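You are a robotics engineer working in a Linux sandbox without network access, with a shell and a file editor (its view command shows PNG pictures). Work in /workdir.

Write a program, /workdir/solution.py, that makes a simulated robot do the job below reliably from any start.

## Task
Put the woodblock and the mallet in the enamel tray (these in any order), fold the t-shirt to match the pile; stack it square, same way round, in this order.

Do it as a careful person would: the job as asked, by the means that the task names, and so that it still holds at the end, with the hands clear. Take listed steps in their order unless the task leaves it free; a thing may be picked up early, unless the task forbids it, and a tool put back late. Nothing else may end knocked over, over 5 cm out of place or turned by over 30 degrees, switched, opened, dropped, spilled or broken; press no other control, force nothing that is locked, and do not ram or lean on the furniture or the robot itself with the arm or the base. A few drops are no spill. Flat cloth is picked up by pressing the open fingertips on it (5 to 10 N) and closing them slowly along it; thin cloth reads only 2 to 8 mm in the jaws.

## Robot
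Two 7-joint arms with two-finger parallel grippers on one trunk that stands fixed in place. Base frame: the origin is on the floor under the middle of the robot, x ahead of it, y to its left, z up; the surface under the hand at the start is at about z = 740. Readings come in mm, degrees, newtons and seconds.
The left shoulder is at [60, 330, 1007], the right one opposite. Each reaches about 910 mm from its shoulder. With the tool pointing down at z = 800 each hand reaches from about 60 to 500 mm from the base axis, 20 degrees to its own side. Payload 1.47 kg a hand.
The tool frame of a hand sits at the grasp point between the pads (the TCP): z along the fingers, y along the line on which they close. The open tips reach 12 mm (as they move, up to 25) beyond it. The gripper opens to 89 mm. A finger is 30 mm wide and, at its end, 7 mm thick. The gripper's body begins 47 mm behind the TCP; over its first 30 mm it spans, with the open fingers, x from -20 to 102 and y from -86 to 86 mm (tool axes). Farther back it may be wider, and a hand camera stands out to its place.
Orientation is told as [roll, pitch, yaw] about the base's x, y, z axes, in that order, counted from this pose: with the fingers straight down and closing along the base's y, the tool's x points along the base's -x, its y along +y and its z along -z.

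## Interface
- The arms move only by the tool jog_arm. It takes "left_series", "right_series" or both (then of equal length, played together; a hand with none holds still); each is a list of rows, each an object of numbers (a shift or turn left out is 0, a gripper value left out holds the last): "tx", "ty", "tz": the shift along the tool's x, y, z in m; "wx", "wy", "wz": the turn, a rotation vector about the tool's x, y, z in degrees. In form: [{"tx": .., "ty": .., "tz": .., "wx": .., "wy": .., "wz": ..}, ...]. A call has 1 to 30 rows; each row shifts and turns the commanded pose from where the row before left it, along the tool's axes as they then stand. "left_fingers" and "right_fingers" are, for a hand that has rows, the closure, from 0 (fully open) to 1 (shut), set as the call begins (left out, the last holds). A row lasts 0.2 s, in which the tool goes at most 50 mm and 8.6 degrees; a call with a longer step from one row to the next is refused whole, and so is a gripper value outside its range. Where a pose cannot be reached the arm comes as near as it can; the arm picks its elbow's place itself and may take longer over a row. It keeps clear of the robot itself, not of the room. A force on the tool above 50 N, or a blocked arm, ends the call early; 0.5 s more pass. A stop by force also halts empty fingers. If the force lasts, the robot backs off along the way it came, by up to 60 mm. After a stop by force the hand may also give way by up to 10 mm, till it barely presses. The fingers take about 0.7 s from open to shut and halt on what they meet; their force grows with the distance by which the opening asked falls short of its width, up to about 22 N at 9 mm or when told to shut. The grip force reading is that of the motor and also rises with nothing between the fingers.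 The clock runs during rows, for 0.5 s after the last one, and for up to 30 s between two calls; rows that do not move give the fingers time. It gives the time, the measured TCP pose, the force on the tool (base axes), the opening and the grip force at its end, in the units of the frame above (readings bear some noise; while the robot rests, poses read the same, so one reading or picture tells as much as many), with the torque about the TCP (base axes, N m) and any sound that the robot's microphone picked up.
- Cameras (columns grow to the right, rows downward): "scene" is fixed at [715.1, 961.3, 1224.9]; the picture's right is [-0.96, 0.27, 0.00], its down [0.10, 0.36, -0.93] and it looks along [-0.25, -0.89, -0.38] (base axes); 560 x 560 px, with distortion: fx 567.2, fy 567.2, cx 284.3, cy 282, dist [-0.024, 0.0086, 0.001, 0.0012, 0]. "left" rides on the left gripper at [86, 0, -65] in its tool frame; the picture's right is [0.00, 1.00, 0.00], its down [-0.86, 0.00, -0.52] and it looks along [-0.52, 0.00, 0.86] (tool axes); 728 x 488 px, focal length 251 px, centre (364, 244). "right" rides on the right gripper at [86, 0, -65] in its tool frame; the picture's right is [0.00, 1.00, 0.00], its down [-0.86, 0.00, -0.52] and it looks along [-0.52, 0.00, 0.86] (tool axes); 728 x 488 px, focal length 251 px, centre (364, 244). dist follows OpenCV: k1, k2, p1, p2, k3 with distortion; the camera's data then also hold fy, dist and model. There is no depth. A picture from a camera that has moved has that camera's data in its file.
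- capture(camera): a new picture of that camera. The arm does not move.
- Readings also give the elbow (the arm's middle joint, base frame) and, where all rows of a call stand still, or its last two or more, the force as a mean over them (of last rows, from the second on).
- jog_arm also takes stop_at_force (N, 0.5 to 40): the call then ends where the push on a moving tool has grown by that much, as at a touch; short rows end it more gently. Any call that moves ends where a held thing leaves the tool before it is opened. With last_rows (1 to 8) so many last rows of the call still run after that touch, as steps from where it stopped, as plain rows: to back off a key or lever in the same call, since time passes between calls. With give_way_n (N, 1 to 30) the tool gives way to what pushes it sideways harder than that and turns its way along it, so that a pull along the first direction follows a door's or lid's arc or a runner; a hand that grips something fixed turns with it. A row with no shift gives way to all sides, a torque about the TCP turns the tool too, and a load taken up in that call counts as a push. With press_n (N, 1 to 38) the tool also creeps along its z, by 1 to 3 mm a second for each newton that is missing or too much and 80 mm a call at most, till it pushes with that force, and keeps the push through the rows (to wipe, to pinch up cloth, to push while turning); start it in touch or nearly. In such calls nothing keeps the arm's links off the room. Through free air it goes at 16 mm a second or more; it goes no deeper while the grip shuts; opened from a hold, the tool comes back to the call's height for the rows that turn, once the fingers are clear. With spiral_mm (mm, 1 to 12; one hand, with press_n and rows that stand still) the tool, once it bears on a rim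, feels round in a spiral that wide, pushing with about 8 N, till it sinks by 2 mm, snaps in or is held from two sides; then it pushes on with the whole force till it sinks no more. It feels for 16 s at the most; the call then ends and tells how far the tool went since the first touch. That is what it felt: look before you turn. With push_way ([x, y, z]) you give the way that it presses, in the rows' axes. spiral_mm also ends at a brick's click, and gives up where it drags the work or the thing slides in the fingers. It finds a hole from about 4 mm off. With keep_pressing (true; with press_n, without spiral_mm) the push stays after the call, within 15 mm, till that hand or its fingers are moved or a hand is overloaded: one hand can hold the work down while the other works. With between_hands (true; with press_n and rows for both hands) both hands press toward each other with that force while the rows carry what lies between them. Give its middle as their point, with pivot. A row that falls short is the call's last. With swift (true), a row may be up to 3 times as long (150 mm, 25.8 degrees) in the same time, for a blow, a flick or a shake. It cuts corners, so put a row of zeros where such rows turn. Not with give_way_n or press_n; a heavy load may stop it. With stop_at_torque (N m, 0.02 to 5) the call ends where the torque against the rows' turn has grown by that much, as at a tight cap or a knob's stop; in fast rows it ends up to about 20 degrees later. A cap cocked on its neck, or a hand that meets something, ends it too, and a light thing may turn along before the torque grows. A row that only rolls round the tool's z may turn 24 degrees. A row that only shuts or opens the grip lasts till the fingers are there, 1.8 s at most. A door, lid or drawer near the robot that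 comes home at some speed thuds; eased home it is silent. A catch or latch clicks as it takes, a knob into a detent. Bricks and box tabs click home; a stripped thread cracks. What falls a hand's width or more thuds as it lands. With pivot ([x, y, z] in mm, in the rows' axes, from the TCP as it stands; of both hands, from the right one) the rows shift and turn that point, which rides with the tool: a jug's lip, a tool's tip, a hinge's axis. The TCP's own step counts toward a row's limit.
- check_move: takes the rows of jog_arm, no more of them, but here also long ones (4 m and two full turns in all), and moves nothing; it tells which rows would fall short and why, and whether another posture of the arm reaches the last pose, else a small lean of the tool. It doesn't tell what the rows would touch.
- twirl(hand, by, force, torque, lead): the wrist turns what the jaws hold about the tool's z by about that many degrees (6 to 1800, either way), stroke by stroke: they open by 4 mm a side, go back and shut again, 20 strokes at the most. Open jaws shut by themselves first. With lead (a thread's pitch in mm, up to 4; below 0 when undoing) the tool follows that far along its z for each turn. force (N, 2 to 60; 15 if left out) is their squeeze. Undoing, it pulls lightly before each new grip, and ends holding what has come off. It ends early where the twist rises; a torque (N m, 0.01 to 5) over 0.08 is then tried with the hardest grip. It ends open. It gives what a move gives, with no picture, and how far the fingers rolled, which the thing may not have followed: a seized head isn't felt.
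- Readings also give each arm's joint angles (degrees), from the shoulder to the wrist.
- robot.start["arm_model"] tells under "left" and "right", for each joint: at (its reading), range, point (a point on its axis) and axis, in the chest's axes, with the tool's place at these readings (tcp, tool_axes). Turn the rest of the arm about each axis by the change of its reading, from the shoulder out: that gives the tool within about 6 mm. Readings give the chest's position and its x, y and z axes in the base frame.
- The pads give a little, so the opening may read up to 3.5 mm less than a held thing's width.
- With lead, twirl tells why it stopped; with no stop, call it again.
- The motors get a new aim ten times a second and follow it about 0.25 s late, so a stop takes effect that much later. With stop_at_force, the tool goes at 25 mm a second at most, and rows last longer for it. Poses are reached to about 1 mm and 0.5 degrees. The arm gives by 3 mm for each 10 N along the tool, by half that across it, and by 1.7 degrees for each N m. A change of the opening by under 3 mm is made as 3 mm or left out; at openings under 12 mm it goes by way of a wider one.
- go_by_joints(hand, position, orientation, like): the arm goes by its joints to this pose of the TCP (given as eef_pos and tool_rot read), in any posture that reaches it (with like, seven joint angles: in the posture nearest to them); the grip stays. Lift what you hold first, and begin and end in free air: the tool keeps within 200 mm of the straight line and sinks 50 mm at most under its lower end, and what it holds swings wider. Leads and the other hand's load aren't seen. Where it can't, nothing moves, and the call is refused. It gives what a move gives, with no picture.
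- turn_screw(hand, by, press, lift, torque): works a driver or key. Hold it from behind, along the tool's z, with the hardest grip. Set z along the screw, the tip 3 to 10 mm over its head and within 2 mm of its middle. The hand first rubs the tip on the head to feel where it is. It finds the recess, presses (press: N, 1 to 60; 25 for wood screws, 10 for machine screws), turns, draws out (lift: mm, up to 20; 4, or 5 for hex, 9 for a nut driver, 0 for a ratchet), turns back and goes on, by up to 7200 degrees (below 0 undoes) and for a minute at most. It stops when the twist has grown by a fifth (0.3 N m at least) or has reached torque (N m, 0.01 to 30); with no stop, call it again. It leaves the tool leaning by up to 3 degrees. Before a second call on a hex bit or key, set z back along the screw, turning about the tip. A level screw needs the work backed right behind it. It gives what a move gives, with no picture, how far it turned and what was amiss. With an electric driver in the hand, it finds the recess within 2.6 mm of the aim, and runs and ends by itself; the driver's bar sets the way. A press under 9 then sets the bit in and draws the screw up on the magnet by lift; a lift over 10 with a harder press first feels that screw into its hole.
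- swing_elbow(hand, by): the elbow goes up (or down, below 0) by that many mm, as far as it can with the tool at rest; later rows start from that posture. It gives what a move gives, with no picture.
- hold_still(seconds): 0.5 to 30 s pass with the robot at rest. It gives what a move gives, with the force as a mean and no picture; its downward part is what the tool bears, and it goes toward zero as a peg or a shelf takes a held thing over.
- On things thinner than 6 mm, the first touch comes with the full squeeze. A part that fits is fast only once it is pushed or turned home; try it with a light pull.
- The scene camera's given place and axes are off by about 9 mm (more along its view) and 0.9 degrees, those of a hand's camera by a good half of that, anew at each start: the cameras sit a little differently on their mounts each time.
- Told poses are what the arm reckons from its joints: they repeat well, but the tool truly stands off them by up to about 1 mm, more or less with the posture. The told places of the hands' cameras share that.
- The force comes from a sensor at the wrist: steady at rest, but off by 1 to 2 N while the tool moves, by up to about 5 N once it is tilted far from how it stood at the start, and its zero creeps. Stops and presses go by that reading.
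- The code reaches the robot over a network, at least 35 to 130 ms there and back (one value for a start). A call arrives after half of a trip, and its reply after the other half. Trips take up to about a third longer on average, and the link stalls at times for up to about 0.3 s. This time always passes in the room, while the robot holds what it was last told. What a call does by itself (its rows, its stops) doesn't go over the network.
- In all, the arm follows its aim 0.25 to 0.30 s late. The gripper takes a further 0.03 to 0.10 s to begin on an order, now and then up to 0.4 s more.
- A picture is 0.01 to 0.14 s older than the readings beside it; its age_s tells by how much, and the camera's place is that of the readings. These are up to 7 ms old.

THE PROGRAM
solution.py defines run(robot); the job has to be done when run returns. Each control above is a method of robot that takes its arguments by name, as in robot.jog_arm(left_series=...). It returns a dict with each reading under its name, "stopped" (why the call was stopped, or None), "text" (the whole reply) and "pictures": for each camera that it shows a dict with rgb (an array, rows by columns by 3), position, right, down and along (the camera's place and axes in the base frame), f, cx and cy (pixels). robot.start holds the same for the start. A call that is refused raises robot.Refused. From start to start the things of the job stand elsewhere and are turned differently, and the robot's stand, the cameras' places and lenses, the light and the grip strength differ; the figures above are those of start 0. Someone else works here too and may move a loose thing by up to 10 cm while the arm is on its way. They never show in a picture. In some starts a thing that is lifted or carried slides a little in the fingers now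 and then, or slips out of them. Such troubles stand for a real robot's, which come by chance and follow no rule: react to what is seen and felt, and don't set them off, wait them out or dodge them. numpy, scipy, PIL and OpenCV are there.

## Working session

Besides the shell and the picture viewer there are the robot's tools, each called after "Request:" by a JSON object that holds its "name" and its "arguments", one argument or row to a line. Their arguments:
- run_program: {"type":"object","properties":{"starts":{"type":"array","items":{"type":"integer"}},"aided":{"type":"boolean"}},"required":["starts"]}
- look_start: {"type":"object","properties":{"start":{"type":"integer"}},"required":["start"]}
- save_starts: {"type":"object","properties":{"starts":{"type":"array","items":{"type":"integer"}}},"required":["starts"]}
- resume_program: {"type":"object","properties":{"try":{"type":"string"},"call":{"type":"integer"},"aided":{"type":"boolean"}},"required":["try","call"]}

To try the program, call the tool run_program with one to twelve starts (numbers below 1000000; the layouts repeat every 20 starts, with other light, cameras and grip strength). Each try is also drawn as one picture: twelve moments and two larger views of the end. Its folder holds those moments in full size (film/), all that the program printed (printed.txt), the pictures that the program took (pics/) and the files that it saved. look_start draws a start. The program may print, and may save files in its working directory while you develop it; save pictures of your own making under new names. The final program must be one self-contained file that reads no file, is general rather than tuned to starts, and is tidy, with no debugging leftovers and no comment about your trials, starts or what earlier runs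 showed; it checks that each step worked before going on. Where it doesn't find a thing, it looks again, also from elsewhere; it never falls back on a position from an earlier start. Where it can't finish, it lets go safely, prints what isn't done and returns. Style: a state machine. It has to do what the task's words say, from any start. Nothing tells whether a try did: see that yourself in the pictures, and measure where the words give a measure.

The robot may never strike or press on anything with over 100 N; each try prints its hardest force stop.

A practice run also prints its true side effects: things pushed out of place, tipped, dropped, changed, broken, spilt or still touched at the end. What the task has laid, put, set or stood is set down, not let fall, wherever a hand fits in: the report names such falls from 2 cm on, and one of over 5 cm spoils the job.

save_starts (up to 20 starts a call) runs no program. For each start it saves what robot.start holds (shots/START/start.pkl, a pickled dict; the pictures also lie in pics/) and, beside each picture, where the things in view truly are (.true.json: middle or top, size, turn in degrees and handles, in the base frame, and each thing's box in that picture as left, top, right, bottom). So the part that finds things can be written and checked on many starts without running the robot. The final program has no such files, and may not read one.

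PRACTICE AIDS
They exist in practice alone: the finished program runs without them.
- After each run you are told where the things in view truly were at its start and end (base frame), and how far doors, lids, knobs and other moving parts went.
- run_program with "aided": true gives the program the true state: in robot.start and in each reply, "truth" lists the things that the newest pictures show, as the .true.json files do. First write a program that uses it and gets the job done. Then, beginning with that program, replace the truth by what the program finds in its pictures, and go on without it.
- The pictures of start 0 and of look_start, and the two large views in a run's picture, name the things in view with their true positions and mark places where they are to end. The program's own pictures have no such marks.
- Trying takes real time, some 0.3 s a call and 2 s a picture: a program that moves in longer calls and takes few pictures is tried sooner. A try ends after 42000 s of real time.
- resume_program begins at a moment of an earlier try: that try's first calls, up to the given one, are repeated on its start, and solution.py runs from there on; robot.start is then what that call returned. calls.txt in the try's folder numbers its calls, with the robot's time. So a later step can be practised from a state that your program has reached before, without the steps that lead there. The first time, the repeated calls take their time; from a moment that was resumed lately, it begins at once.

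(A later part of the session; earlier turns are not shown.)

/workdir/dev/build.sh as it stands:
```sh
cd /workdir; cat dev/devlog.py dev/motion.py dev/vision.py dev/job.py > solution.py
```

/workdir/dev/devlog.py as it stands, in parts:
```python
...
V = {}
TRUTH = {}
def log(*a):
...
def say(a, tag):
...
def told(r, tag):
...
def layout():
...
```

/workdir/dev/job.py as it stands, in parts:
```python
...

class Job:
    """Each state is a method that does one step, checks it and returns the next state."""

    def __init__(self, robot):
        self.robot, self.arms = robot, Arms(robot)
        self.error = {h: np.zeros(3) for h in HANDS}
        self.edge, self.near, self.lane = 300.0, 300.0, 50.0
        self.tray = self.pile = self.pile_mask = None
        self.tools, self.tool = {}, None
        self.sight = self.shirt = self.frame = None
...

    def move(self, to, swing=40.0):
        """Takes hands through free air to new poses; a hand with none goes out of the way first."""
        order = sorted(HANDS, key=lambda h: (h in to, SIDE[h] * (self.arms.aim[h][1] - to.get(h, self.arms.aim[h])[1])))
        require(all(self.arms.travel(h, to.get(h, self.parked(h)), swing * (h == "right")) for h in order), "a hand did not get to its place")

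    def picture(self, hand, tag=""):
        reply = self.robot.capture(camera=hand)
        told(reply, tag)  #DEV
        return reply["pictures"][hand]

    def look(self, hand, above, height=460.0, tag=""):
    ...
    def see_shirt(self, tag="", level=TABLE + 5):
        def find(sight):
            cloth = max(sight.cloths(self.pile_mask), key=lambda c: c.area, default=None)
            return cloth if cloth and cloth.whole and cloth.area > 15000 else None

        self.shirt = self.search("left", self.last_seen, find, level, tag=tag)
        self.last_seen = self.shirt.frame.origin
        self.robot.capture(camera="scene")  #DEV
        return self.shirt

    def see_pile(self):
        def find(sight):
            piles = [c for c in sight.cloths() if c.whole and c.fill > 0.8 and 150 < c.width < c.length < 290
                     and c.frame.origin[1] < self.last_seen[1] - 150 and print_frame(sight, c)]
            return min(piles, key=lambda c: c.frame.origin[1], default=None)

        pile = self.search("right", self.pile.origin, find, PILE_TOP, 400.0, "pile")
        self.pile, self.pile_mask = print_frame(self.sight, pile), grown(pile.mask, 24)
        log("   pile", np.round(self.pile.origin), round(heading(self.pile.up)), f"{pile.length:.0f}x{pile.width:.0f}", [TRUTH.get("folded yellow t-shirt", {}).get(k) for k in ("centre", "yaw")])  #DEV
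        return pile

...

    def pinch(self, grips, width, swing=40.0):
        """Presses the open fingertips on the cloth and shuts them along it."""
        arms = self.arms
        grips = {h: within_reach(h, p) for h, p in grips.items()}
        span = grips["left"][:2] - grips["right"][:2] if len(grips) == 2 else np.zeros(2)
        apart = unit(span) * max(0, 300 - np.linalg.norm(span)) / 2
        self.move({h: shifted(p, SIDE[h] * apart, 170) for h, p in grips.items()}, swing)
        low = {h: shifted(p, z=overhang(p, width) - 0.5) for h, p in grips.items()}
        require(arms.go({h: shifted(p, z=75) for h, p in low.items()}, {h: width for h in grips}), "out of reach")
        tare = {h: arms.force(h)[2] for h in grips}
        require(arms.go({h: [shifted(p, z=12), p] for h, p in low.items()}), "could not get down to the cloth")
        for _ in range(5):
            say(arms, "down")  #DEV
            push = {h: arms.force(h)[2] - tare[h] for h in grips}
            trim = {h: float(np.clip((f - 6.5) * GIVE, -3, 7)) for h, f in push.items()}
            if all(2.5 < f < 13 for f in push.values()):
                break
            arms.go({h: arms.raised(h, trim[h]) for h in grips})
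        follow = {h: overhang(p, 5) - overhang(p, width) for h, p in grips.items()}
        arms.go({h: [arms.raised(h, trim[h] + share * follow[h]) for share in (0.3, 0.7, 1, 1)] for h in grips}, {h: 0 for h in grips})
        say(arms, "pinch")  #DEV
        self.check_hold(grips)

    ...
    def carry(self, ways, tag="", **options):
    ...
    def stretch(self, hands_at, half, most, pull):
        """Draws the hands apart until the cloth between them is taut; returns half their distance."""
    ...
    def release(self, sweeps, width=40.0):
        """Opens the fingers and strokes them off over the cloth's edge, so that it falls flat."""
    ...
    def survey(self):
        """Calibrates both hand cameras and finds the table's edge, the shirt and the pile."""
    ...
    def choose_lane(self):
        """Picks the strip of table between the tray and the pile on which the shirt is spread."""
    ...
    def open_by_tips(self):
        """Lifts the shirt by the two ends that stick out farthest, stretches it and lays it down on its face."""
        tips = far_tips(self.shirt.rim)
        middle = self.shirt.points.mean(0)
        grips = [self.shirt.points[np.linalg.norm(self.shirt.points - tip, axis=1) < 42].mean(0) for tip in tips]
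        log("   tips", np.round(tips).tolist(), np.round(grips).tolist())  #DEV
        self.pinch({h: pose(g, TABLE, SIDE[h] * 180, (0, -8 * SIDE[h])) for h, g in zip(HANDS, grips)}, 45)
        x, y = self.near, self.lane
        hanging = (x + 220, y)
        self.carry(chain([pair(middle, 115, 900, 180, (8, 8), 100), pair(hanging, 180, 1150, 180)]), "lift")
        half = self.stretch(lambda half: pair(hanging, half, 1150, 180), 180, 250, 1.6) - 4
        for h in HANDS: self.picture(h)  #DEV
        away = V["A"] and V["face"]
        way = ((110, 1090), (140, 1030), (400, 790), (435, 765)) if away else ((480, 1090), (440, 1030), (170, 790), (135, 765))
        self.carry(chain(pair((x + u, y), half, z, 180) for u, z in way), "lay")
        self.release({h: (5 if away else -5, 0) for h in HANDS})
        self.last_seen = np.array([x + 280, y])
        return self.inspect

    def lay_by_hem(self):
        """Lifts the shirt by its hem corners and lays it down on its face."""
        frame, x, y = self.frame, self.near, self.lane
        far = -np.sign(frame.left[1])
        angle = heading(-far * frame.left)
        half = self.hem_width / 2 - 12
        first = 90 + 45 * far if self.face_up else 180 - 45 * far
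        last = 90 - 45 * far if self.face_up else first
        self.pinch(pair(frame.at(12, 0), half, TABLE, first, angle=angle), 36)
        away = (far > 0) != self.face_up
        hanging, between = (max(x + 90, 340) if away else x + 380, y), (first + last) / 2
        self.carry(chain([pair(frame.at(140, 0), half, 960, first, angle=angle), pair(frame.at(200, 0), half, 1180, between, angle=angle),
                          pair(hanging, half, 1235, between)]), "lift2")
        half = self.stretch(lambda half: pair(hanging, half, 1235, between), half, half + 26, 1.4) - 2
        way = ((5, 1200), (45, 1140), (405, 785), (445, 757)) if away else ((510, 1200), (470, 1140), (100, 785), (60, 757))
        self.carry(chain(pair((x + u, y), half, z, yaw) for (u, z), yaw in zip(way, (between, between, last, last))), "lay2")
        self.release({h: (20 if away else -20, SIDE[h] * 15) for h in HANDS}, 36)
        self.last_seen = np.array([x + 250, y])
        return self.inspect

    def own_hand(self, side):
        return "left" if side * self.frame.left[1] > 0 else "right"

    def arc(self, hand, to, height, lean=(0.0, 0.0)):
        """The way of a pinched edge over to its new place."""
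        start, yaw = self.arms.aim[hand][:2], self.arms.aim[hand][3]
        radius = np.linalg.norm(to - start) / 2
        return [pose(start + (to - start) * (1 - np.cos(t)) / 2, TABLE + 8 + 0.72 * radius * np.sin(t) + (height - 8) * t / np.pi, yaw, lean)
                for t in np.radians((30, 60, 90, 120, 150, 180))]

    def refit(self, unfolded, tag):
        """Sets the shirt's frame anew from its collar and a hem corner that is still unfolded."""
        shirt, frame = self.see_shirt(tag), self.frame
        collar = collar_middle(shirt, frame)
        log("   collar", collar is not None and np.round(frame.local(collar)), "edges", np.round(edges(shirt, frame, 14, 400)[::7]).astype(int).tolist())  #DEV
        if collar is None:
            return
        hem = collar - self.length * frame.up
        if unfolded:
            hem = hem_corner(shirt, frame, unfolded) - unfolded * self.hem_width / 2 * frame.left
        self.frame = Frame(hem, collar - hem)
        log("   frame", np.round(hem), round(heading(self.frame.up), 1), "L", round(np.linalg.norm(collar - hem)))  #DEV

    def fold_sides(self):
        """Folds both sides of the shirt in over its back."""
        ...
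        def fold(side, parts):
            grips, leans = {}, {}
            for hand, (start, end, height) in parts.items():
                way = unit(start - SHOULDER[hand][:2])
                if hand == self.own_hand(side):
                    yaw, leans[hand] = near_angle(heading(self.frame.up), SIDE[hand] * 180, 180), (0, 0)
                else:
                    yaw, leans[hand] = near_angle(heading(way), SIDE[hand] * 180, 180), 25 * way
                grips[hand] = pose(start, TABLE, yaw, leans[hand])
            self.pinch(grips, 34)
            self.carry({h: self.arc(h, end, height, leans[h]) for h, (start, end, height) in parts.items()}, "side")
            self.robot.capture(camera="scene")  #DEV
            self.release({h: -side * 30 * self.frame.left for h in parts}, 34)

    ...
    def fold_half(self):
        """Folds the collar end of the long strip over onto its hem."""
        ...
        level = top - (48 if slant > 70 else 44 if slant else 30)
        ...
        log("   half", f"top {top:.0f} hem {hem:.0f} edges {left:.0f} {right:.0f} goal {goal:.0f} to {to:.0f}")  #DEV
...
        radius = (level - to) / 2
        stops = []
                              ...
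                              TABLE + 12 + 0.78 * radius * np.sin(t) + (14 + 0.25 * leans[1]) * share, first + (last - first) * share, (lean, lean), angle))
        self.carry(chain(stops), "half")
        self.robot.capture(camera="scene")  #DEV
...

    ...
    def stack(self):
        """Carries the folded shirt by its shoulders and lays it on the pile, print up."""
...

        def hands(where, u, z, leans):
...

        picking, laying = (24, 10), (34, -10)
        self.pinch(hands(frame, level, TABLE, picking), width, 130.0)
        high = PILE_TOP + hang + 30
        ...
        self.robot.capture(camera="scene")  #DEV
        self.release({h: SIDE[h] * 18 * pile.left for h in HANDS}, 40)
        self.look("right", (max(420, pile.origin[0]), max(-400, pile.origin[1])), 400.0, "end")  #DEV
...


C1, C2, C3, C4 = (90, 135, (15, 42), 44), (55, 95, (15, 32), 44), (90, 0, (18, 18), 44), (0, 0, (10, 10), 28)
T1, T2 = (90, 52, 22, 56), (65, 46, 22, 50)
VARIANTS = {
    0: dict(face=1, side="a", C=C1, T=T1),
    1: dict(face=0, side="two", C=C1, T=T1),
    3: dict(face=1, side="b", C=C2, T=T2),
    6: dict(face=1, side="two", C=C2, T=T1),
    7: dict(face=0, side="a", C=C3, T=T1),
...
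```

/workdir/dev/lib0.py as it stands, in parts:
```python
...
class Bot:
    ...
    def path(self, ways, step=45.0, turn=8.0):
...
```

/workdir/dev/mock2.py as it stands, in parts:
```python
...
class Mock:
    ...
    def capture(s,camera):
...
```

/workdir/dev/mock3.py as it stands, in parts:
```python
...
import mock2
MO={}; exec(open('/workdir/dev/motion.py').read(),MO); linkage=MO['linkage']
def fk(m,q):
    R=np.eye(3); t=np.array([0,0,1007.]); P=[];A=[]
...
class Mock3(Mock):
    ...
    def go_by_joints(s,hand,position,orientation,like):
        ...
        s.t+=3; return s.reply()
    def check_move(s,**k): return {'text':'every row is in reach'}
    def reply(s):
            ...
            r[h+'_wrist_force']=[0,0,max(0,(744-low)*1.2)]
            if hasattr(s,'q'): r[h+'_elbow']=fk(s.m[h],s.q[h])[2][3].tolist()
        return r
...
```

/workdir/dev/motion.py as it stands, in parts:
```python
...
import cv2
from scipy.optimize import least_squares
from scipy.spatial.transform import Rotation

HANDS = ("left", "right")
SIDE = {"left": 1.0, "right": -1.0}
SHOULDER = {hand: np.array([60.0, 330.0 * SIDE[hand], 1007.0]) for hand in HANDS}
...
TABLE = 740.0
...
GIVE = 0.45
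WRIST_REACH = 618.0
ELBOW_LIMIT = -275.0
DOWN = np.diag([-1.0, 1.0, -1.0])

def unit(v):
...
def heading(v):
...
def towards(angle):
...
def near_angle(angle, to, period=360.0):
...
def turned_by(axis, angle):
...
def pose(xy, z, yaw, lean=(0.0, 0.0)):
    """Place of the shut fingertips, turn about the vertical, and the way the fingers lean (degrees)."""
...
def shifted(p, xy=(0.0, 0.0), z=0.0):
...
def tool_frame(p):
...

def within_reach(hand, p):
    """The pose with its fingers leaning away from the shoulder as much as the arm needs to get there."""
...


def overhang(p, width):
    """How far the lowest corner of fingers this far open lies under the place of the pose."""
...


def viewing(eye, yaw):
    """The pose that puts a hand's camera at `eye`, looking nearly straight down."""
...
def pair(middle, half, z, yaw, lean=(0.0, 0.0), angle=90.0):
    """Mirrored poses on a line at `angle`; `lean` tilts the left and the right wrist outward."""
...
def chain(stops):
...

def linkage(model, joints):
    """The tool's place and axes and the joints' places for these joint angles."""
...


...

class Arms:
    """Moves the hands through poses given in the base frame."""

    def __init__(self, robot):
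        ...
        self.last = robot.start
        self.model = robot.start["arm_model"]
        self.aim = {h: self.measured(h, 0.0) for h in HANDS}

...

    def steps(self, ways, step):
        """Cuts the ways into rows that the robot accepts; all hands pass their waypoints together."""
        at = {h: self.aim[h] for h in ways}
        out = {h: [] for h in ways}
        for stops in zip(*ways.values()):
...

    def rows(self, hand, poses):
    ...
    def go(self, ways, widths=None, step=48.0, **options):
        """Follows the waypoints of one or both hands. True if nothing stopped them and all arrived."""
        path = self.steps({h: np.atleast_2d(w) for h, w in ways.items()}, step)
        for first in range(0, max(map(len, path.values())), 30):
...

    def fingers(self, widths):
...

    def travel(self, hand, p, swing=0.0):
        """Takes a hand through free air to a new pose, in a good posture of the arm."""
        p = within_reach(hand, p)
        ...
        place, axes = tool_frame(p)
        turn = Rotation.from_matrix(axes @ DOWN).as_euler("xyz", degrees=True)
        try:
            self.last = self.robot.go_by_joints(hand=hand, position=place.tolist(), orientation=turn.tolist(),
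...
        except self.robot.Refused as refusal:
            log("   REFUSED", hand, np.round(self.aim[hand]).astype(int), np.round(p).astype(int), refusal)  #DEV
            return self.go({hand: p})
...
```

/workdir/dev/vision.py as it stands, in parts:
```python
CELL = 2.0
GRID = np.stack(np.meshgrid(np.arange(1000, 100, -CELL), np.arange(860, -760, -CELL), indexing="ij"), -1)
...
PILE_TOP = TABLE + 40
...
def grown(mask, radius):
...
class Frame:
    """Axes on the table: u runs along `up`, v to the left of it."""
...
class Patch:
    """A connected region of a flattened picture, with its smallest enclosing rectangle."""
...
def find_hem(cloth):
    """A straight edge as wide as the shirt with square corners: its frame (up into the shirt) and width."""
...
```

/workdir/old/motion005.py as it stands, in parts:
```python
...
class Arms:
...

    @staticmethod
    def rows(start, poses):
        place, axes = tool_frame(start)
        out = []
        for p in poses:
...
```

```bash
cd /workdir && python3 dev/mock3.py 3 @stack | sed 's/, /,/g' | cut -c1-170 | tail -18;  python3 dev/mock3.py 11 @open_by_tips | sed 's/, /,/g' | cut -c1-170 | head -16
```

```text
    [([445,138,955],[68,-9,-40,126,-6,61,96],[90,347,1303]),([450,-190,1025],[-28,-17,42,120,12,73,9],[33,-276,1298])]
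    [([450,450,1025],[-17,-14,0,122,0,72,-17],[43,325,1304]),([400,-288,1053],[-14,-43,16,143,13,62,-4],[-96,-277,1255])]
    [([507,217,849],[0,8,6,131,34,44,-45],[153,325,1290]),([507,65,842],[88,47,-62,99,58,62,-20],[116,-100,1187])]
    [([507,217,774],[0,18,8,131,40,34,-53],[202,324,1269]),([507,65,767],[84,54,-56,99,65,56,-24],[129,-82,1157])]
    [([507,217,767],[-1,19,8,131,41,34,-53],[206,324,1266]),([507,65,766],[84,54,-56,99,65,56,-24],[129,-82,1156])]
    [([430,217,1003],[-1,-20,5,133,28,67,-33],[11,324,1301]),([430,65,1005],[112,30,-84,102,41,73,-6],[50,-170,1258])]
    [([331,-227,991],[26,11,38,116,8,23,40],[134,258,1286]),([356,-373,995],[137,46,-147,146,15,71,-57],[-53,-187,1243])]
    [([510,-196,824],[19,44,32,100,2,15,22],[272,227,1189]),([535,-341,816],[125,-26,-121,125,-45,49,-1],[185,-428,1258])]
    [([507,-178,894],[14,34,36,103,4,21,22],[246,252,1226]),([538,-359,886],[115,-17,-111,123,-33,54,-12],[148,-405,1281])]
    [([485,-54,951],[-19,13,59,122,26,28,1],[161,318,1287]),([538,-359,955],[103,-7,-100,118,-20,61,-22],[121,-364,1296])]
    [([450,450,1025],[-17,-14,0,122,0,72,-17],[43,325,1304]),([400,-288,1053],[-14,-43,16,143,13,62,-4],[-96,-277,1255])]
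3 {'face': 1,'side': 'b','A': True} robot time 293 calls 139 pics 47 cpu 13
     survey/J wall 17 (7,[438,-211,1088])
     open_by_tips wall 20 (7,[465,-80,805])
     fold_half gap 22 (((32),(30)),[675,226,836],[680,59,836])
     fold_half joint 0 ('left',7,[340,216,795])
     stack/J wall -46 (7,[466,-302,1013])
     stack wall -57 (7,[538,-359,820])
    [([476,201,841],[14,4,0,136,12,39,5],[129,312,1296]),([401,-87,841],[-23,-1,56,142,13,35,23],[100,-299,1300])]
    [([476,201,766],[14,15,2,138,17,27,1],[181,299,1277]),([401,-87,766],[-16,17,46,143,-14,21,42],[186,-327,1276])]
    [([476,201,765],[14,15,2,138,17,26,1],[182,299,1277]),([401,-87,765],[-16,17,46,143,-15,21,42],[188,-327,1276])]
    [([485,318,1175],[11,-7,-9,90,-1,97,3],[78,334,1304]),([485,-42,1175],[-10,21,62,66,-19,103,46],[194,-306,1272])]
    [([485,331,1175],[11,-7,-10,90,-1,97,1],[78,336,1304]),([485,-55,1175],[-14,19,63,68,-17,102,44],[185,-313,1277])]
    [([485,344,1175],[10,-7,-11,90,-1,97,-1],[78,337,1304]),([485,-68,1175],[-18,17,63,71,-15,101,42],[175,-317,1281])]
    [([485,357,1175],[9,-7,-12,90,-1,97,-2],[79,338,1304]),([485,-81,1175],[-21,14,64,73,-13,100,39],[165,-320,1285])]
    [([485,370,1175],[8,-6,-12,89,-1,97,-4],[79,339,1304]),([485,-94,1175],[-25,12,64,75,-11,100,37],[155,-322,1289])]
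    [([485,383,1175],[8,-6,-13,89,-1,97,-6],[81,340,1304]),([485,-107,1175],[-28,10,64,77,-9,99,34],[145,-322,1292])]
    [([485,388,1175],[7,-6,-14,89,-1,97,-6],[81,340,1304]),([485,-112,1175],[-29,9,64,77,-8,99,33],[141,-322,1293])]
    [([700,384,790],[4,46,-12,81,11,54,-11],[306,323,1175]),([700,-108,790],[-136,-62,136,65,42,68,1],[285,-166,1111])]
    [([705,384,860],[4,42,-13,76,10,63,-10],[293,325,1192]),([705,-108,860],[-138,-58,134,59,39,76,3],[285,-178,1129])]
    [([705,384,955],[4,38,-14,66,9,77,-9],[282,328,1206]),([703,-109,955],[-137,-51,131,57,37,81,4],[268,-188,1165])]
11 {'face': 1,'side': 'a','A': True} robot time 289 calls 139 pics 47 cpu 14
     survey/J wall 17 (7,[438,-211,1088])
     put_away joint 4 ('left',4,[283,291,792])
```

```bash
cd /workdir && python3 - <<'E'
s=open('dev/motion.py').read()
a=s.index('def linkage('); b=s.index('class Arms:')
s=s[:a]+'''class Linkage:
    """The joints of one arm, to foresee which posture keeps it within its limits and off the wall."""

    def __init__(self, hand, model):
        self.hand = hand
        self.at, self.points, self.hinges, self.tcp = (np.array(model[k], float) for k in ("at", "point", "axis", "tcp"))
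        self.axes, self.range = np.array(model["tool_axes"]).T, np.array(model["range"]).T

    def placed(self, joints):
        """The tool's place and axes, and the joints' places and axes."""
        turn, shift, points, hinges = np.eye(3), np.array([0.0, 0.0, SHOULDER[self.hand][2]]), [], []
        for point, hinge, angle in zip(self.points, self.hinges, joints - self.at):
            points.append(turn @ point + shift)
            hinges.append(turn @ hinge)
            step = turned_by(hinges[-1], angle)
            turn, shift = step @ turn, step @ (shift - points[-1]) + points[-1]
        return turn @ self.tcp + shift, turn @ self.axes, np.array(points), np.array(hinges)

    def moved(self, joints, p, rounds=1, free=1.0):
        """The joint angles that bring the tool to a pose with the least change of the free ones."""
        place, axes = tool_frame(p)
        for _ in range(rounds):
            tcp, tool_axes, points, hinges = self.placed(joints)
            rates = np.vstack([np.cross(hinges, tcp - points).T / 1000, hinges.T]) * free
            miss = np.r_[(place - tcp) / 1000, cv2.Rodrigues(axes @ tool_axes.T)[0].ravel()]
            change = np.degrees(rates.T @ np.linalg.solve(rates @ rates.T + 1e-5 * np.eye(6), miss))
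            joints = joints + change / max(1, np.abs(change).max() / 25)
        return joints

    def strain(self, joints, wall):
        points, hinges = self.placed(joints)[2:]
        forearm = points[3] - 90 * hinges[3] * np.sign(self.hinges[3][1]) * -SIDE[self.hand]
        spare = np.minimum(joints - self.range[0], self.range[1] - joints).min()
        return max(0, wall + 110 - forearm[1]) + 3 * max(0, 12 - spare)

    def posture(self, path, wall):
        """The best joint angles at the start of a path."""
        place, axes = tool_frame(path[0])
        bearing = heading(place[:2] - 200 * axes[:2, 2] - SHOULDER[self.hand][:2])
        roll = SIDE[self.hand] * (path[0][3] - bearing) - 180
        best = (np.inf, None)
        for twist in (0, 15, -15, 30, -30, 45, -45, 65, -65):
            if best[0] < abs(twist) / 5:
                break
            guess = np.array([-SIDE[self.hand] * bearing - twist, 10, twist, 110, 0, 80, roll])
            ways = [self.moved(guess, path[0], 12, np.arange(7) != 2)]
            for p in path[1:]:
                ways.append(self.moved(ways[-1], p))
            miss = np.linalg.norm(self.placed(ways[0])[0] - place)
            best = min(best, (max(self.strain(q, wall) for q in ways) + abs(twist) / 5 + miss, ways[0]), key=lambda b: b[0])
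        return best[1]


'''+s[b:]
s=s.replace("forearm = points[3] - 90 * hinges[3] * np.sign(self.hinges[3][1]) * -SIDE[self.hand]","forearm = points[3] + 90 * SIDE[self.hand] * np.sign(self.hinges[3][1]) * hinges[3]")
s=s.replace("from scipy.optimize import least_squares\n","").replace("ELBOW_LIMIT = -275.0\n","")
s=s.replace('''        self.model = robot.start["arm_model"]
''','''        self.linkage = {h: Linkage(h, robot.start["arm_model"][h]) for h in HANDS}
        self.wall = -515.0
''')
s=s.replace('''    def steps(self, ways, step):
        """Cuts the ways into rows that the robot accepts; all hands pass their waypoints together."""
        at = {h: self.aim[h] for h in ways}
''','''    @staticmethod
    def steps(at, ways, step):
        """Cuts the ways into rows that the robot accepts; all hands pass their waypoints together."""
''').replace("path = self.steps({h: np","path = self.steps(self.aim, {h: np")
s=s.replace('''    def travel(self, hand, p, swing=0.0):
        """Takes a hand through free air to a new pose, in a good posture of the arm."""''','''    def travel(self, hand, p, then=()):
        """Takes a hand through free air to a new pose, in a posture that suits the way it `then` goes."""''')
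s=s.replace('''        turn = Rotation.from_matrix(axes @ DOWN).as_euler("xyz", degrees=True)
        try:
            self.last = self.robot.go_by_joints(hand=hand, position=place.tolist(), orientation=turn.tolist(),
                                                like=posture(self.model[hand], hand, p, swing).tolist())
''','''        turn = Rotation.from_matrix(axes @ DOWN).as_euler("xyz", degrees=True)
        joints = self.linkage[hand].posture([p] + self.steps({hand: p}, {hand: then}, 48)[hand], self.wall)
        try:
            self.last = self.robot.go_by_joints(hand=hand, position=place.tolist(), orientation=turn.tolist(), like=joints.tolist())
            log("      like", hand, np.round(joints).astype(int).tolist(), "off", np.round(self.last[hand + "_joint angles"] - joints).astype(int).tolist()) if np.abs(self.last[hand + "_joint angles"] - joints).max() > 4 else 0  #DEV
''')
open('dev/motion.py','w').write(s)

s=open('dev/job.py').read()
s=s.replace("def move(self, to, swing=40.0):","def move(self, to, then=None):")
s=s.replace('swing * (h == "right")) for h','(then or {}).get(h, ())) for h')
s=s.replace("def pinch(self, grips, width, swing=40.0):\n        \"\"\"Presses the open fingertips on the cloth and shuts them along it.\"\"\"","def pinch(self, grips, width, stops):\n        \"\"\"Presses the open fingertips on the cloth and shuts them along it, ready to carry it through `stops`.\"\"\"")
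s=s.replace("170) for h, p in grips.items()}, swing)","170) for h, p in grips.items()},\n                  chain([grips, *stops, {h: shifted(p, z=170) for h, p in stops[-1].items()}]))")
s=s.replace("grown(pile.mask, 24)\n","grown(pile.mask, 24)\n        self.arms.wall = min(self.arms.wall, pile.rim[:, 1].min() - 60)\n")
a=s.index("        self.pinch({h: pose(g, TABLE, SIDE[h] * 180"); b=s.index("        self.release({h: (5 if away")
s=s[:a]+'''        x, y = self.near, self.lane
        hanging = (x + 220, y)

        def laying(half, away):
            way = ((110, 1090), (140, 1030), (400, 790), (435, 765)) if away else ((480, 1090), (440, 1030), (170, 790), (135, 765))
            return [pair((x + u, y), half, z, 180) for u, z in way]

        lifting = [pair(middle, 115, 900, 180, (8, 8), 100), pair(hanging, 180, 1150, 180)]
        self.pinch({h: pose(g, TABLE, SIDE[h] * 180, (0, -8 * SIDE[h])) for h, g in zip(HANDS, grips)}, 45,
                   lifting + laying(220, True) + lifting[1:] + laying(220, False))
        self.carry(chain(lifting), "lift")
        half = self.stretch(lambda half: pair(hanging, half, 1150, 180), 180, 250, 1.6) - 4
        for h in HANDS: self.picture(h)  #DEV
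        away = V["A"] and V["face"]
        self.carry(chain(laying(half, away)), "lay")
'''+s[b:]
a=s.index("        self.pinch(pair(frame.at(12, 0)"); b=s.index("        self.release({h: (20 if away")
s=s[:a]+'''        away = (far > 0) != self.face_up
        hanging, between = (x + (90 if away else 380), y), (first + last) / 2

        def laying(half):
            way = ((5, 1200), (45, 1140), (405, 785), (445, 757)) if away else ((510, 1200), (470, 1140), (100, 785), (60, 757))
            return [pair((x + u, y), half, z, yaw) for (u, z), yaw in zip(way, (between, between, last, last))]

        lifting = [pair(frame.at(140, 0), half, 960, first, angle=angle), pair(frame.at(200, 0), half, 1180, between, angle=angle),
                   pair(hanging, half, 1235, between)]
        self.pinch(pair(frame.at(12, 0), half, TABLE, first, angle=angle), 36, lifting + laying(half))
        self.carry(chain(lifting), "lift2")
        half = self.stretch(lambda half: pair(hanging, half, 1235, between), half, half + 26, 1.4) - 2
        self.carry(chain(laying(half)), "lay2")
'''+s[b:]
a=s.index("    def arc(self"); b=s.index("    def refit(")
s=s[:a]+s[b:]
s=s.replace('''class Job:
''','''def arc(start, to, height):
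    """The way of a pinched edge over to its new place."""
    radius = np.linalg.norm(to - start[:2]) / 2
    return [shifted(start, (to - start[:2]) * (1 - np.cos(t)) / 2, 8 + 0.72 * radius * np.sin(t) + (height - 8) * t / np.pi)
            for t in np.radians((30, 60, 90, 120, 150, 180))]


class Job:
''')
a=s.index("            grips, leans = {}, {}"); b=s.index("            self.robot.capture(camera=\"scene\")  #DEV\n            self.release({h: -side")
s=s[:a]+'''            grips = {}
            for hand, (start, end, height) in parts.items():
                way = unit(start - SHOULDER[hand][:2])
                along, lean = (self.frame.up, 0) if hand == self.own_hand(side) else (way, 25)
                grips[hand] = pose(start, TABLE, near_angle(heading(along), SIDE[hand] * 180, 180), lean * way)
            ways = {h: arc(grips[h], end, height) for h, (start, end, height) in parts.items()}
            self.pinch(grips, 34, [dict(zip(ways, stop)) for stop in zip(*ways.values())])
            self.carry(ways, "side")
'''+s[b:]
s=s.replace('''        self.pinch(pair(frame.at(level, middle), half, TABLE, first, (leans[0],) * 2, angle), width, 130.0 if far > 0 else 40.0)
''','')
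s=s.replace('''        self.carry(chain(stops), "half")''','''        self.pinch(pair(frame.at(level, middle), half, TABLE, first, (leans[0],) * 2, angle), width, stops)
        self.carry(chain(stops), "half")''')
a=s.index("        self.pinch(hands(frame, level, TABLE, picking)"); b=s.index("        self.release({h: SIDE[h] * 18")
s=s[:a]+'''        high, foot = PILE_TOP + hang + 30, -self.length / 2
        lifting = [hands(frame, level - 0.2 * hang, TABLE + 0.6 * hang, picking), hands(frame, level - 0.45 * hang, high, picking)]
        crossing = [hands(pile, foot + 40, high, laying), hands(pile, foot - 12, high - 10, laying)]
        down = {h: within_reach(h, p) for h, p in hands(pile, level, PILE_TOP + 8, laying).items()}
        lowering = [hands(pile, foot - 5, PILE_TOP + hang - 15, laying), hands(pile, level - 45, PILE_TOP + 55, laying),
                    {h: shifted(p, z=overhang(p, 40)) for h, p in down.items()}]
        self.pinch(hands(frame, level, TABLE, picking), width, lifting + crossing + lowering)
        self.carry(chain(lifting), "lift3")
        self.robot.capture(camera="scene")  #DEV
        self.carry(chain(crossing), "over", step=40)
        self.robot.capture(camera="scene"); self.picture("right")  #DEV
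        self.carry(chain(lowering), "stack", step=30)
        self.robot.capture(camera="scene")  #DEV
'''+s[b:]
s=s.replace("(90, 135, (15, 42), 44), (55, 95, (15, 32), 44)","(90, 130, (15, 38), 44), (62, 100, (18, 30), 44)")
open('dev/job.py','w').write(s)
s=open('dev/mock3.py').read()
s=s.replace("MO={}; exec(open('/workdir/dev/motion.py').read(),MO); linkage=MO['linkage']\n","")
s=s.replace("r[h+'_elbow']=fk","r[h+'_joint angles']=s.q[h].tolist(); r[h+'_elbow']=fk")
open('dev/mock3.py','w').write(s)
E
sh dev/build.sh && (python3 dev/mock3.py 0 1 3 6 7 9 > /tmp/m1.txt 2>&1 & python3 dev/mock3.py 11 12 4 5 8 10 > /tmp/m2.txt 2>&1; wait; cat /tmp/m1.txt /tmp/m2.txt | cut -c1-170)
```

```text
0 {'face': 1, 'side': 'a', 'A': True} robot time 295 calls 139 pics 47 cpu 12
1 {'face': 0, 'side': 'two', 'A': True} robot time 267 calls 123 pics 41 cpu 11
     fold_half joint 3 ('right', 7, [344, -25, 799])
3 {'face': 1, 'side': 'b', 'A': True} robot time 293 calls 139 pics 47 cpu 11
6 {'face': 1, 'side': 'two', 'A': True} robot time 264 calls 123 pics 41 cpu 11
     lay_by_hem wall 23 (7, [305, -82, 955])
     fold_sides short -4 ('left', [333.0, 91.0, 815.0])
     stack wall 25 (7, [455, -443, 820])
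7 {'face': 0, 'side': 'a', 'A': True} robot time 289 calls 139 pics 47 cpu 11
9 {'face': 0, 'side': 'b', 'A': True} robot time 292 calls 139 pics 47 cpu 12
     fold_half joint 4 ('right', 7, [379, -63, 799])
11 {'face': 1, 'side': 'a', 'A': True} robot time 289 calls 139 pics 47 cpu 11
     stack/J wall 17 (7, [396, -175, 984])
12 {'face': 1, 'side': 'two', 'A': True} robot time 263 calls 123 pics 41 cpu 11
     fold_sides/J joint 0 ('left', 3, [326, 138, 953])
     fold_sides short -607 ('left', [333.0, 140.0, 815.0])
     fold_sides table -11 ('left', [333, 140, 848])
     fold_sides joint 0 ('left', 1, [333, 140, 815])
     stack/J wall 24 (7, [413, -167, 987])
4 {'face': 1, 'side': 'two', 'A': False} robot time 244 calls 114 pics 38 cpu 11
     fold_sides/J gap -12 (((32), (12)), [477, -156, 1025], [739, -176, 935])
5 {'face': 1, 'side': 'a', 'A': False} robot time 273 calls 130 pics 44 cpu 11
     survey wall 18 (7, [433, -166, 1068])
     stack/J wall 17 (7, [377, -322, 918])
8 {'face': 1, 'side': 'b', 'A': False} robot time 275 calls 130 pics 44 cpu 11
10 {'face': 1, 'side': 'b', 'A': False} robot time 270 calls 130 pics 44 cpu 12
     stack/J wall -13 (7, [444, -304, 938])
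```

```bash
cd /workdir && python3 - <<'E'
s=open('dev/motion.py').read()
s=s.replace('''    def posture(self, path, wall):
        """The best joint angles at the start of a path."""''','''    def posture(self, now, path, wall):
        """The best joint angles at the start of a path, coming from those of `now`."""''')
s=s.replace('''            miss = np.linalg.norm(self.placed(ways[0])[0] - place)
''','''            ways += [now + share * (ways[0] - now) for share in (0.3, 0.5, 0.7)]
            miss = np.linalg.norm(self.placed(ways[0])[0] - place)
''')
s=s.replace('''        joints = self.linkage[hand].posture([p] + self.steps({hand: p}, {hand: then}, 48)[hand], self.wall)''','''        path = [p] + self.steps({hand: p}, {hand: then}, 48)[hand]
        joints = self.linkage[hand].posture(np.array(self.last[hand + "_joint angles"]), path, self.wall)''')
a=s.index('def within_reach('); b=s.index('def overhang(')
s=s[:a]+'''def wrist_distance(hand, p):
    down = tool_frame(p)[1][:, 2]
    flange = p[:3] - 272 * down - SHOULDER[hand]
    forearm = unit(flange) + (0, 0, -0.5)
    return np.linalg.norm(flange - 76 * unit(forearm - down * (down @ forearm)))


def within_reach(hand, p):
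    """The pose with its fingers leaning from or to the shoulder as much as the arm needs to get there."""
    way = unit(p[:2] - SHOULDER[hand][:2])
    for _ in range(60):
        lean, distance = p[4:] @ way, wrist_distance(hand, p)
        if distance > WRIST_REACH[1] + max(0, lean - 30) and lean < 52:
            p = pose(p, p[2], p[3], p[4:] + way)
        elif distance < WRIST_REACH[0] and lean > -25:
            p = pose(p, p[2], p[3], p[4:] - way)
        else:
            break
    return p


'''+s[b:]
s=s.replace("WRIST_REACH = 618.0","WRIST_REACH = (200.0, 618.0)")
open('dev/motion.py','w').write(s)
E
sh dev/build.sh && (python3 dev/mock3.py 0 1 3 6 7 9 2 13 14 15 > /tmp/m1.txt 2>&1 & python3 dev/mock3.py 11 12 4 5 8 10 16 17 18 19 > /tmp/m2.txt 2>&1; wait; cat /tmp/m1.txt /tmp/m2.txt | cut -c1-170)
```

```text
0 {'face': 1, 'side': 'a', 'A': True} robot time 295 calls 139 pics 47 cpu 12
1 {'face': 0, 'side': 'two', 'A': True} robot time 267 calls 123 pics 41 cpu 12
     fold_half joint 3 ('right', 7, [344, -25, 799])
3 {'face': 1, 'side': 'b', 'A': True} robot time 293 calls 139 pics 47 cpu 14
6 {'face': 1, 'side': 'two', 'A': True} robot time 264 calls 123 pics 41 cpu 14
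     lay_by_hem wall 23 (7, [305, -82, 955])
     stack wall 25 (7, [455, -443, 820])
7 {'face': 0, 'side': 'a', 'A': True} robot time 289 calls 139 pics 47 cpu 12
9 {'face': 0, 'side': 'b', 'A': True} robot time 292 calls 139 pics 47 cpu 12
     fold_half joint 4 ('right', 7, [379, -63, 799])
2 {'face': 1, 'side': 'a', 'A': True} robot time 292 calls 139 pics 47 cpu 12
     fold_half joint 0 ('right', 7, [341, -75, 799])
13 {'face': 1, 'side': 'a', 'A': True} robot time 289 calls 139 pics 47 cpu 14
     survey wall 23 (7, [434, -162, 1028])
     fold_half joint 3 ('right', 7, [340, -16, 799])
14 {'face': 1, 'side': 'a', 'A': True} robot time 293 calls 139 pics 47 cpu 13
15 {'face': 1, 'side': 'a', 'A': False} robot time 271 calls 130 pics 44 cpu 10
11 {'face': 1, 'side': 'a', 'A': True} robot time 289 calls 139 pics 47 cpu 12
12 {'face': 1, 'side': 'two', 'A': True} robot time 263 calls 123 pics 41 cpu 11
4 {'face': 1, 'side': 'two', 'A': False} robot time 244 calls 114 pics 38 cpu 11
     fold_sides/J gap -12 (((32), (12)), [477, -156, 1025], [739, -176, 935])
5 {'face': 1, 'side': 'a', 'A': False} robot time 273 calls 130 pics 44 cpu 12
     survey wall 18 (7, [433, -166, 1068])
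8 {'face': 1, 'side': 'b', 'A': False} robot time 275 calls 130 pics 44 cpu 12
10 {'face': 1, 'side': 'b', 'A': False} robot time 270 calls 130 pics 44 cpu 11
16 {'face': 1, 'side': 'a', 'A': True} robot time 291 calls 139 pics 47 cpu 12
     fold_half joint 5 ('right', 7, [340, 4, 799])
17 {'face': 1, 'side': 'a', 'A': True} robot time 294 calls 139 pics 47 cpu 13
     fold_half joint 3 ('right', 7, [340, -16, 799])
18 {'face': 1, 'side': 'a', 'A': False} robot time 273 calls 130 pics 44 cpu 13
     fold_half joint 6 ('left', 7, [338, 225, 766])
19 {'face': 1, 'side': 'a', 'A': True} robot time 289 calls 139 pics 47 cpu 12
     fold_half joint 3 ('right', 7, [341, -19, 799])
```

```bash
cd /workdir && cat > dev/dry.py <<'E'


def R2(a): a=np.radians(a); return np.array([[np.cos(a),-np.sin(a)],[np.sin(a),np.cos(a)]])
FLAT=np.array([(0,157),(260,157),(250,215),(330,235),(385,150),(405,70),(425,57),(410,0)],float); FLAT=np.vstack([FLAT,FLAT[-2::-1]*(1,-1)])
STRIP=np.array([(0,92),(395,92),(405,70),(425,57),(410,0)],float); STRIP=np.vstack([STRIP,STRIP[-2::-1]*(1,-1)])
BOX=np.array([(110,92),(110,-92),(-110,-92),(-110,92)],float)
def patch(P,o,a):
    m=np.zeros(GRID.shape[:2],np.uint8); cv2.fillPoly(m,[((GRID[0,0]-(P@R2(a).T+o))/CELL)[:,::-1].round().astype(np.int32)],1)
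    return Patch(cv2.findContours(m,cv2.RETR_EXTERNAL,cv2.CHAIN_APPROX_NONE)[0][0],m>1)
class Dry(Job):
    def see_shirt(self, tag="", level=0):
        self.move({"left": viewing((*self.last_seen, 1200), 180)}); self.shirt=self.fake or patch(BOX,self.last_seen,heading(self.way)); return self.shirt
    def see_packet(self, way, tag):
        self.fake=None; self.way=way; self.see_shirt(); self.frame=Frame(self.last_seen,way); self.length=220
    def twist(self, by):
        self.last_seen=np.array([self.near+180,self.lane]); self.see_packet(np.array([1.,0]),"")
    def picture(self, hand, tag=""):
        return self.robot.capture(camera=hand)["pictures"][hand] if self.real else None
    def see_pile(self):
        if self.real: return Job.see_pile(self)
        self.look("right",(max(420,self.pile.origin[0]),max(-400,self.pile.origin[1])),400.0)
    def pinch(self, grips, width, stops):
        arms=self.arms
        grips = {h: within_reach(h, p) for h, p in grips.items()}
        span = grips["left"][:2] - grips["right"][:2] if len(grips) == 2 else np.zeros(2)
        apart = unit(span) * max(0, 300 - np.linalg.norm(span)) / 2
        self.move({h: shifted(p, SIDE[h] * apart, 170) for h, p in grips.items()}, chain([grips, *stops, {h: shifted(p, z=170) for h, p in stops[-1].items()}]))
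        arms.fingers({h: width for h in grips}); say(arms,"hover")
        way=chain([{h: shifted(p,z=80) for h,p in grips.items()},grips,*stops])
        r=self.robot.check_move(**{h+"_series": arms.rows(h,[within_reach(h,p) for p in w]) for h,w in way.items()})
        if "every row is in reach" not in r["text"]: log("   CHECK", r["text"][:500])
        self.carry({h:[p] for h,p in grips.items()}); arms.fingers({h:0 for h in grips})
    def carry(self, ways, tag="", **o):
        self.arms.go({h:[pose(p,max(p[2],880),p[3],p[4:]) for p in w] for h,w in ways.items()}); say(self.arms,tag)
        if "leant" in self.arms.last["text"]: log("   LEANT", self.arms.last["text"].split("leant")[1][:60])
    def stretch(self, f, half, most, pull): return (half+most)/2
class NoScene:
    def __init__(s,r): s.r=r
    def __getattr__(s,k): return getattr(s.r,k)
    def capture(s,camera): return s.r.capture(camera=camera) if camera!="scene" else None
def run(robot):
    told(robot.start, ""); n=layout(); V.update(VARIANTS.get(n, VARIANTS[0]), A=n not in (4, 5, 8, 10, 15, 18)); log("layout", n, V)
    j=Dry(NoScene(robot)); j.real=True; A=V["A"]
    try:
        j.survey(); t=TRUTH["tray"]; j.tray=Frame(t["top"][:2],towards(t["yaw"]+90)); j.choose_lane(); Job.see_shirt(j); j.real=False
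        log("== tips"); j.open_by_tips()
        j.fake=patch(FLAT*(.75,1),*(((j.near+130,j.lane),3) if A and V["face"] else ((j.near+450,j.lane),183))); j.frame,j.hem_width=find_hem(j.see_shirt()); j.face_up=A and not V["face"]
        log("== hem"); j.lay_by_hem(); fr=((j.near+50,j.lane),2) if A else ((j.near+455,j.lane),181)
        j.fake=patch(FLAT,*fr); j.frame,j.hem_width=find_hem(j.see_shirt())
        log("== sides"); j.fold_sides(); j.fake=patch(STRIP,*fr); j.see_shirt()
        log("== half"); j.fold_half(); log("== stack"); j.stack()
    except Mishap as m: log("MISHAP",m)
E
cat dev/devlog.py dev/motion.py dev/vision.py dev/job.py dev/dry.py > solution.py && cd /tmp && rm -f dev.log && python3 - <<'E'
import sys; sys.path.insert(0,'/workdir/dev'); sys.argv=['x']
from mock3 import *
for n in (1,4):
    G={}; exec(open('/workdir/solution.py').read(),G); m=Mock3(n); G['run'](m); print(m.t)
E
grep -v '^\[' /tmp/dev.log | cut -c1-150 | tail -22
```

```text
168.99999999999994
165.59999999999997
   collar [425.   0.] edges [[158, -158], [159, -158], [159, -159], [158, -159], [158, -158], [156, -160], [221, -221], [230, -231], [206, -210], [132
   frame [315.  91.] 2.1 L 425
== half
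   half top 425 hem 1 edges 92 -95 goal -1 to 33
== stack
   stack edges 92 -94
layout 4 {'face': 1, 'side': 'two', 'C': (90, 130, (15, 38), 44), 'T': (90, 52, 22, 56), 'A': False}
   error {'left': [-3.9, -3.1, 0.0], 'right': [-4.3, -3.2, 0.0]} edge 302.0 heap [543. -68.]
   pile [ 489. -463.] -4 220x188 [[489.0, -463.0, 771.0], -94.0]
   lane -29 -99 -29
== tips
   tips [[594.0, 94.0], [490.0, -228.0]] [[580.0, 74.0], [504.0, -208.0]]
== hem
== sides
   collar [424.   0.] edges [[158, -158], [157, -159], [158, -158], [157, -159], [157, -160], [158, -159], [219, -222], [230, -232], [209, -207], [138
   frame [756. -29.] -178.7 L 424
   collar [424.   0.] edges [[158, -158], [157, -159], [158, -158], [157, -159], [157, -160], [158, -159], [219, -222], [230, -232], [209, -207], [138
   frame [756. -28.] -178.7 L 424
== half
   half top 424 hem 1 edges 92 -94 goal -1 to 28
== stack
   stack edges 93 -94
```

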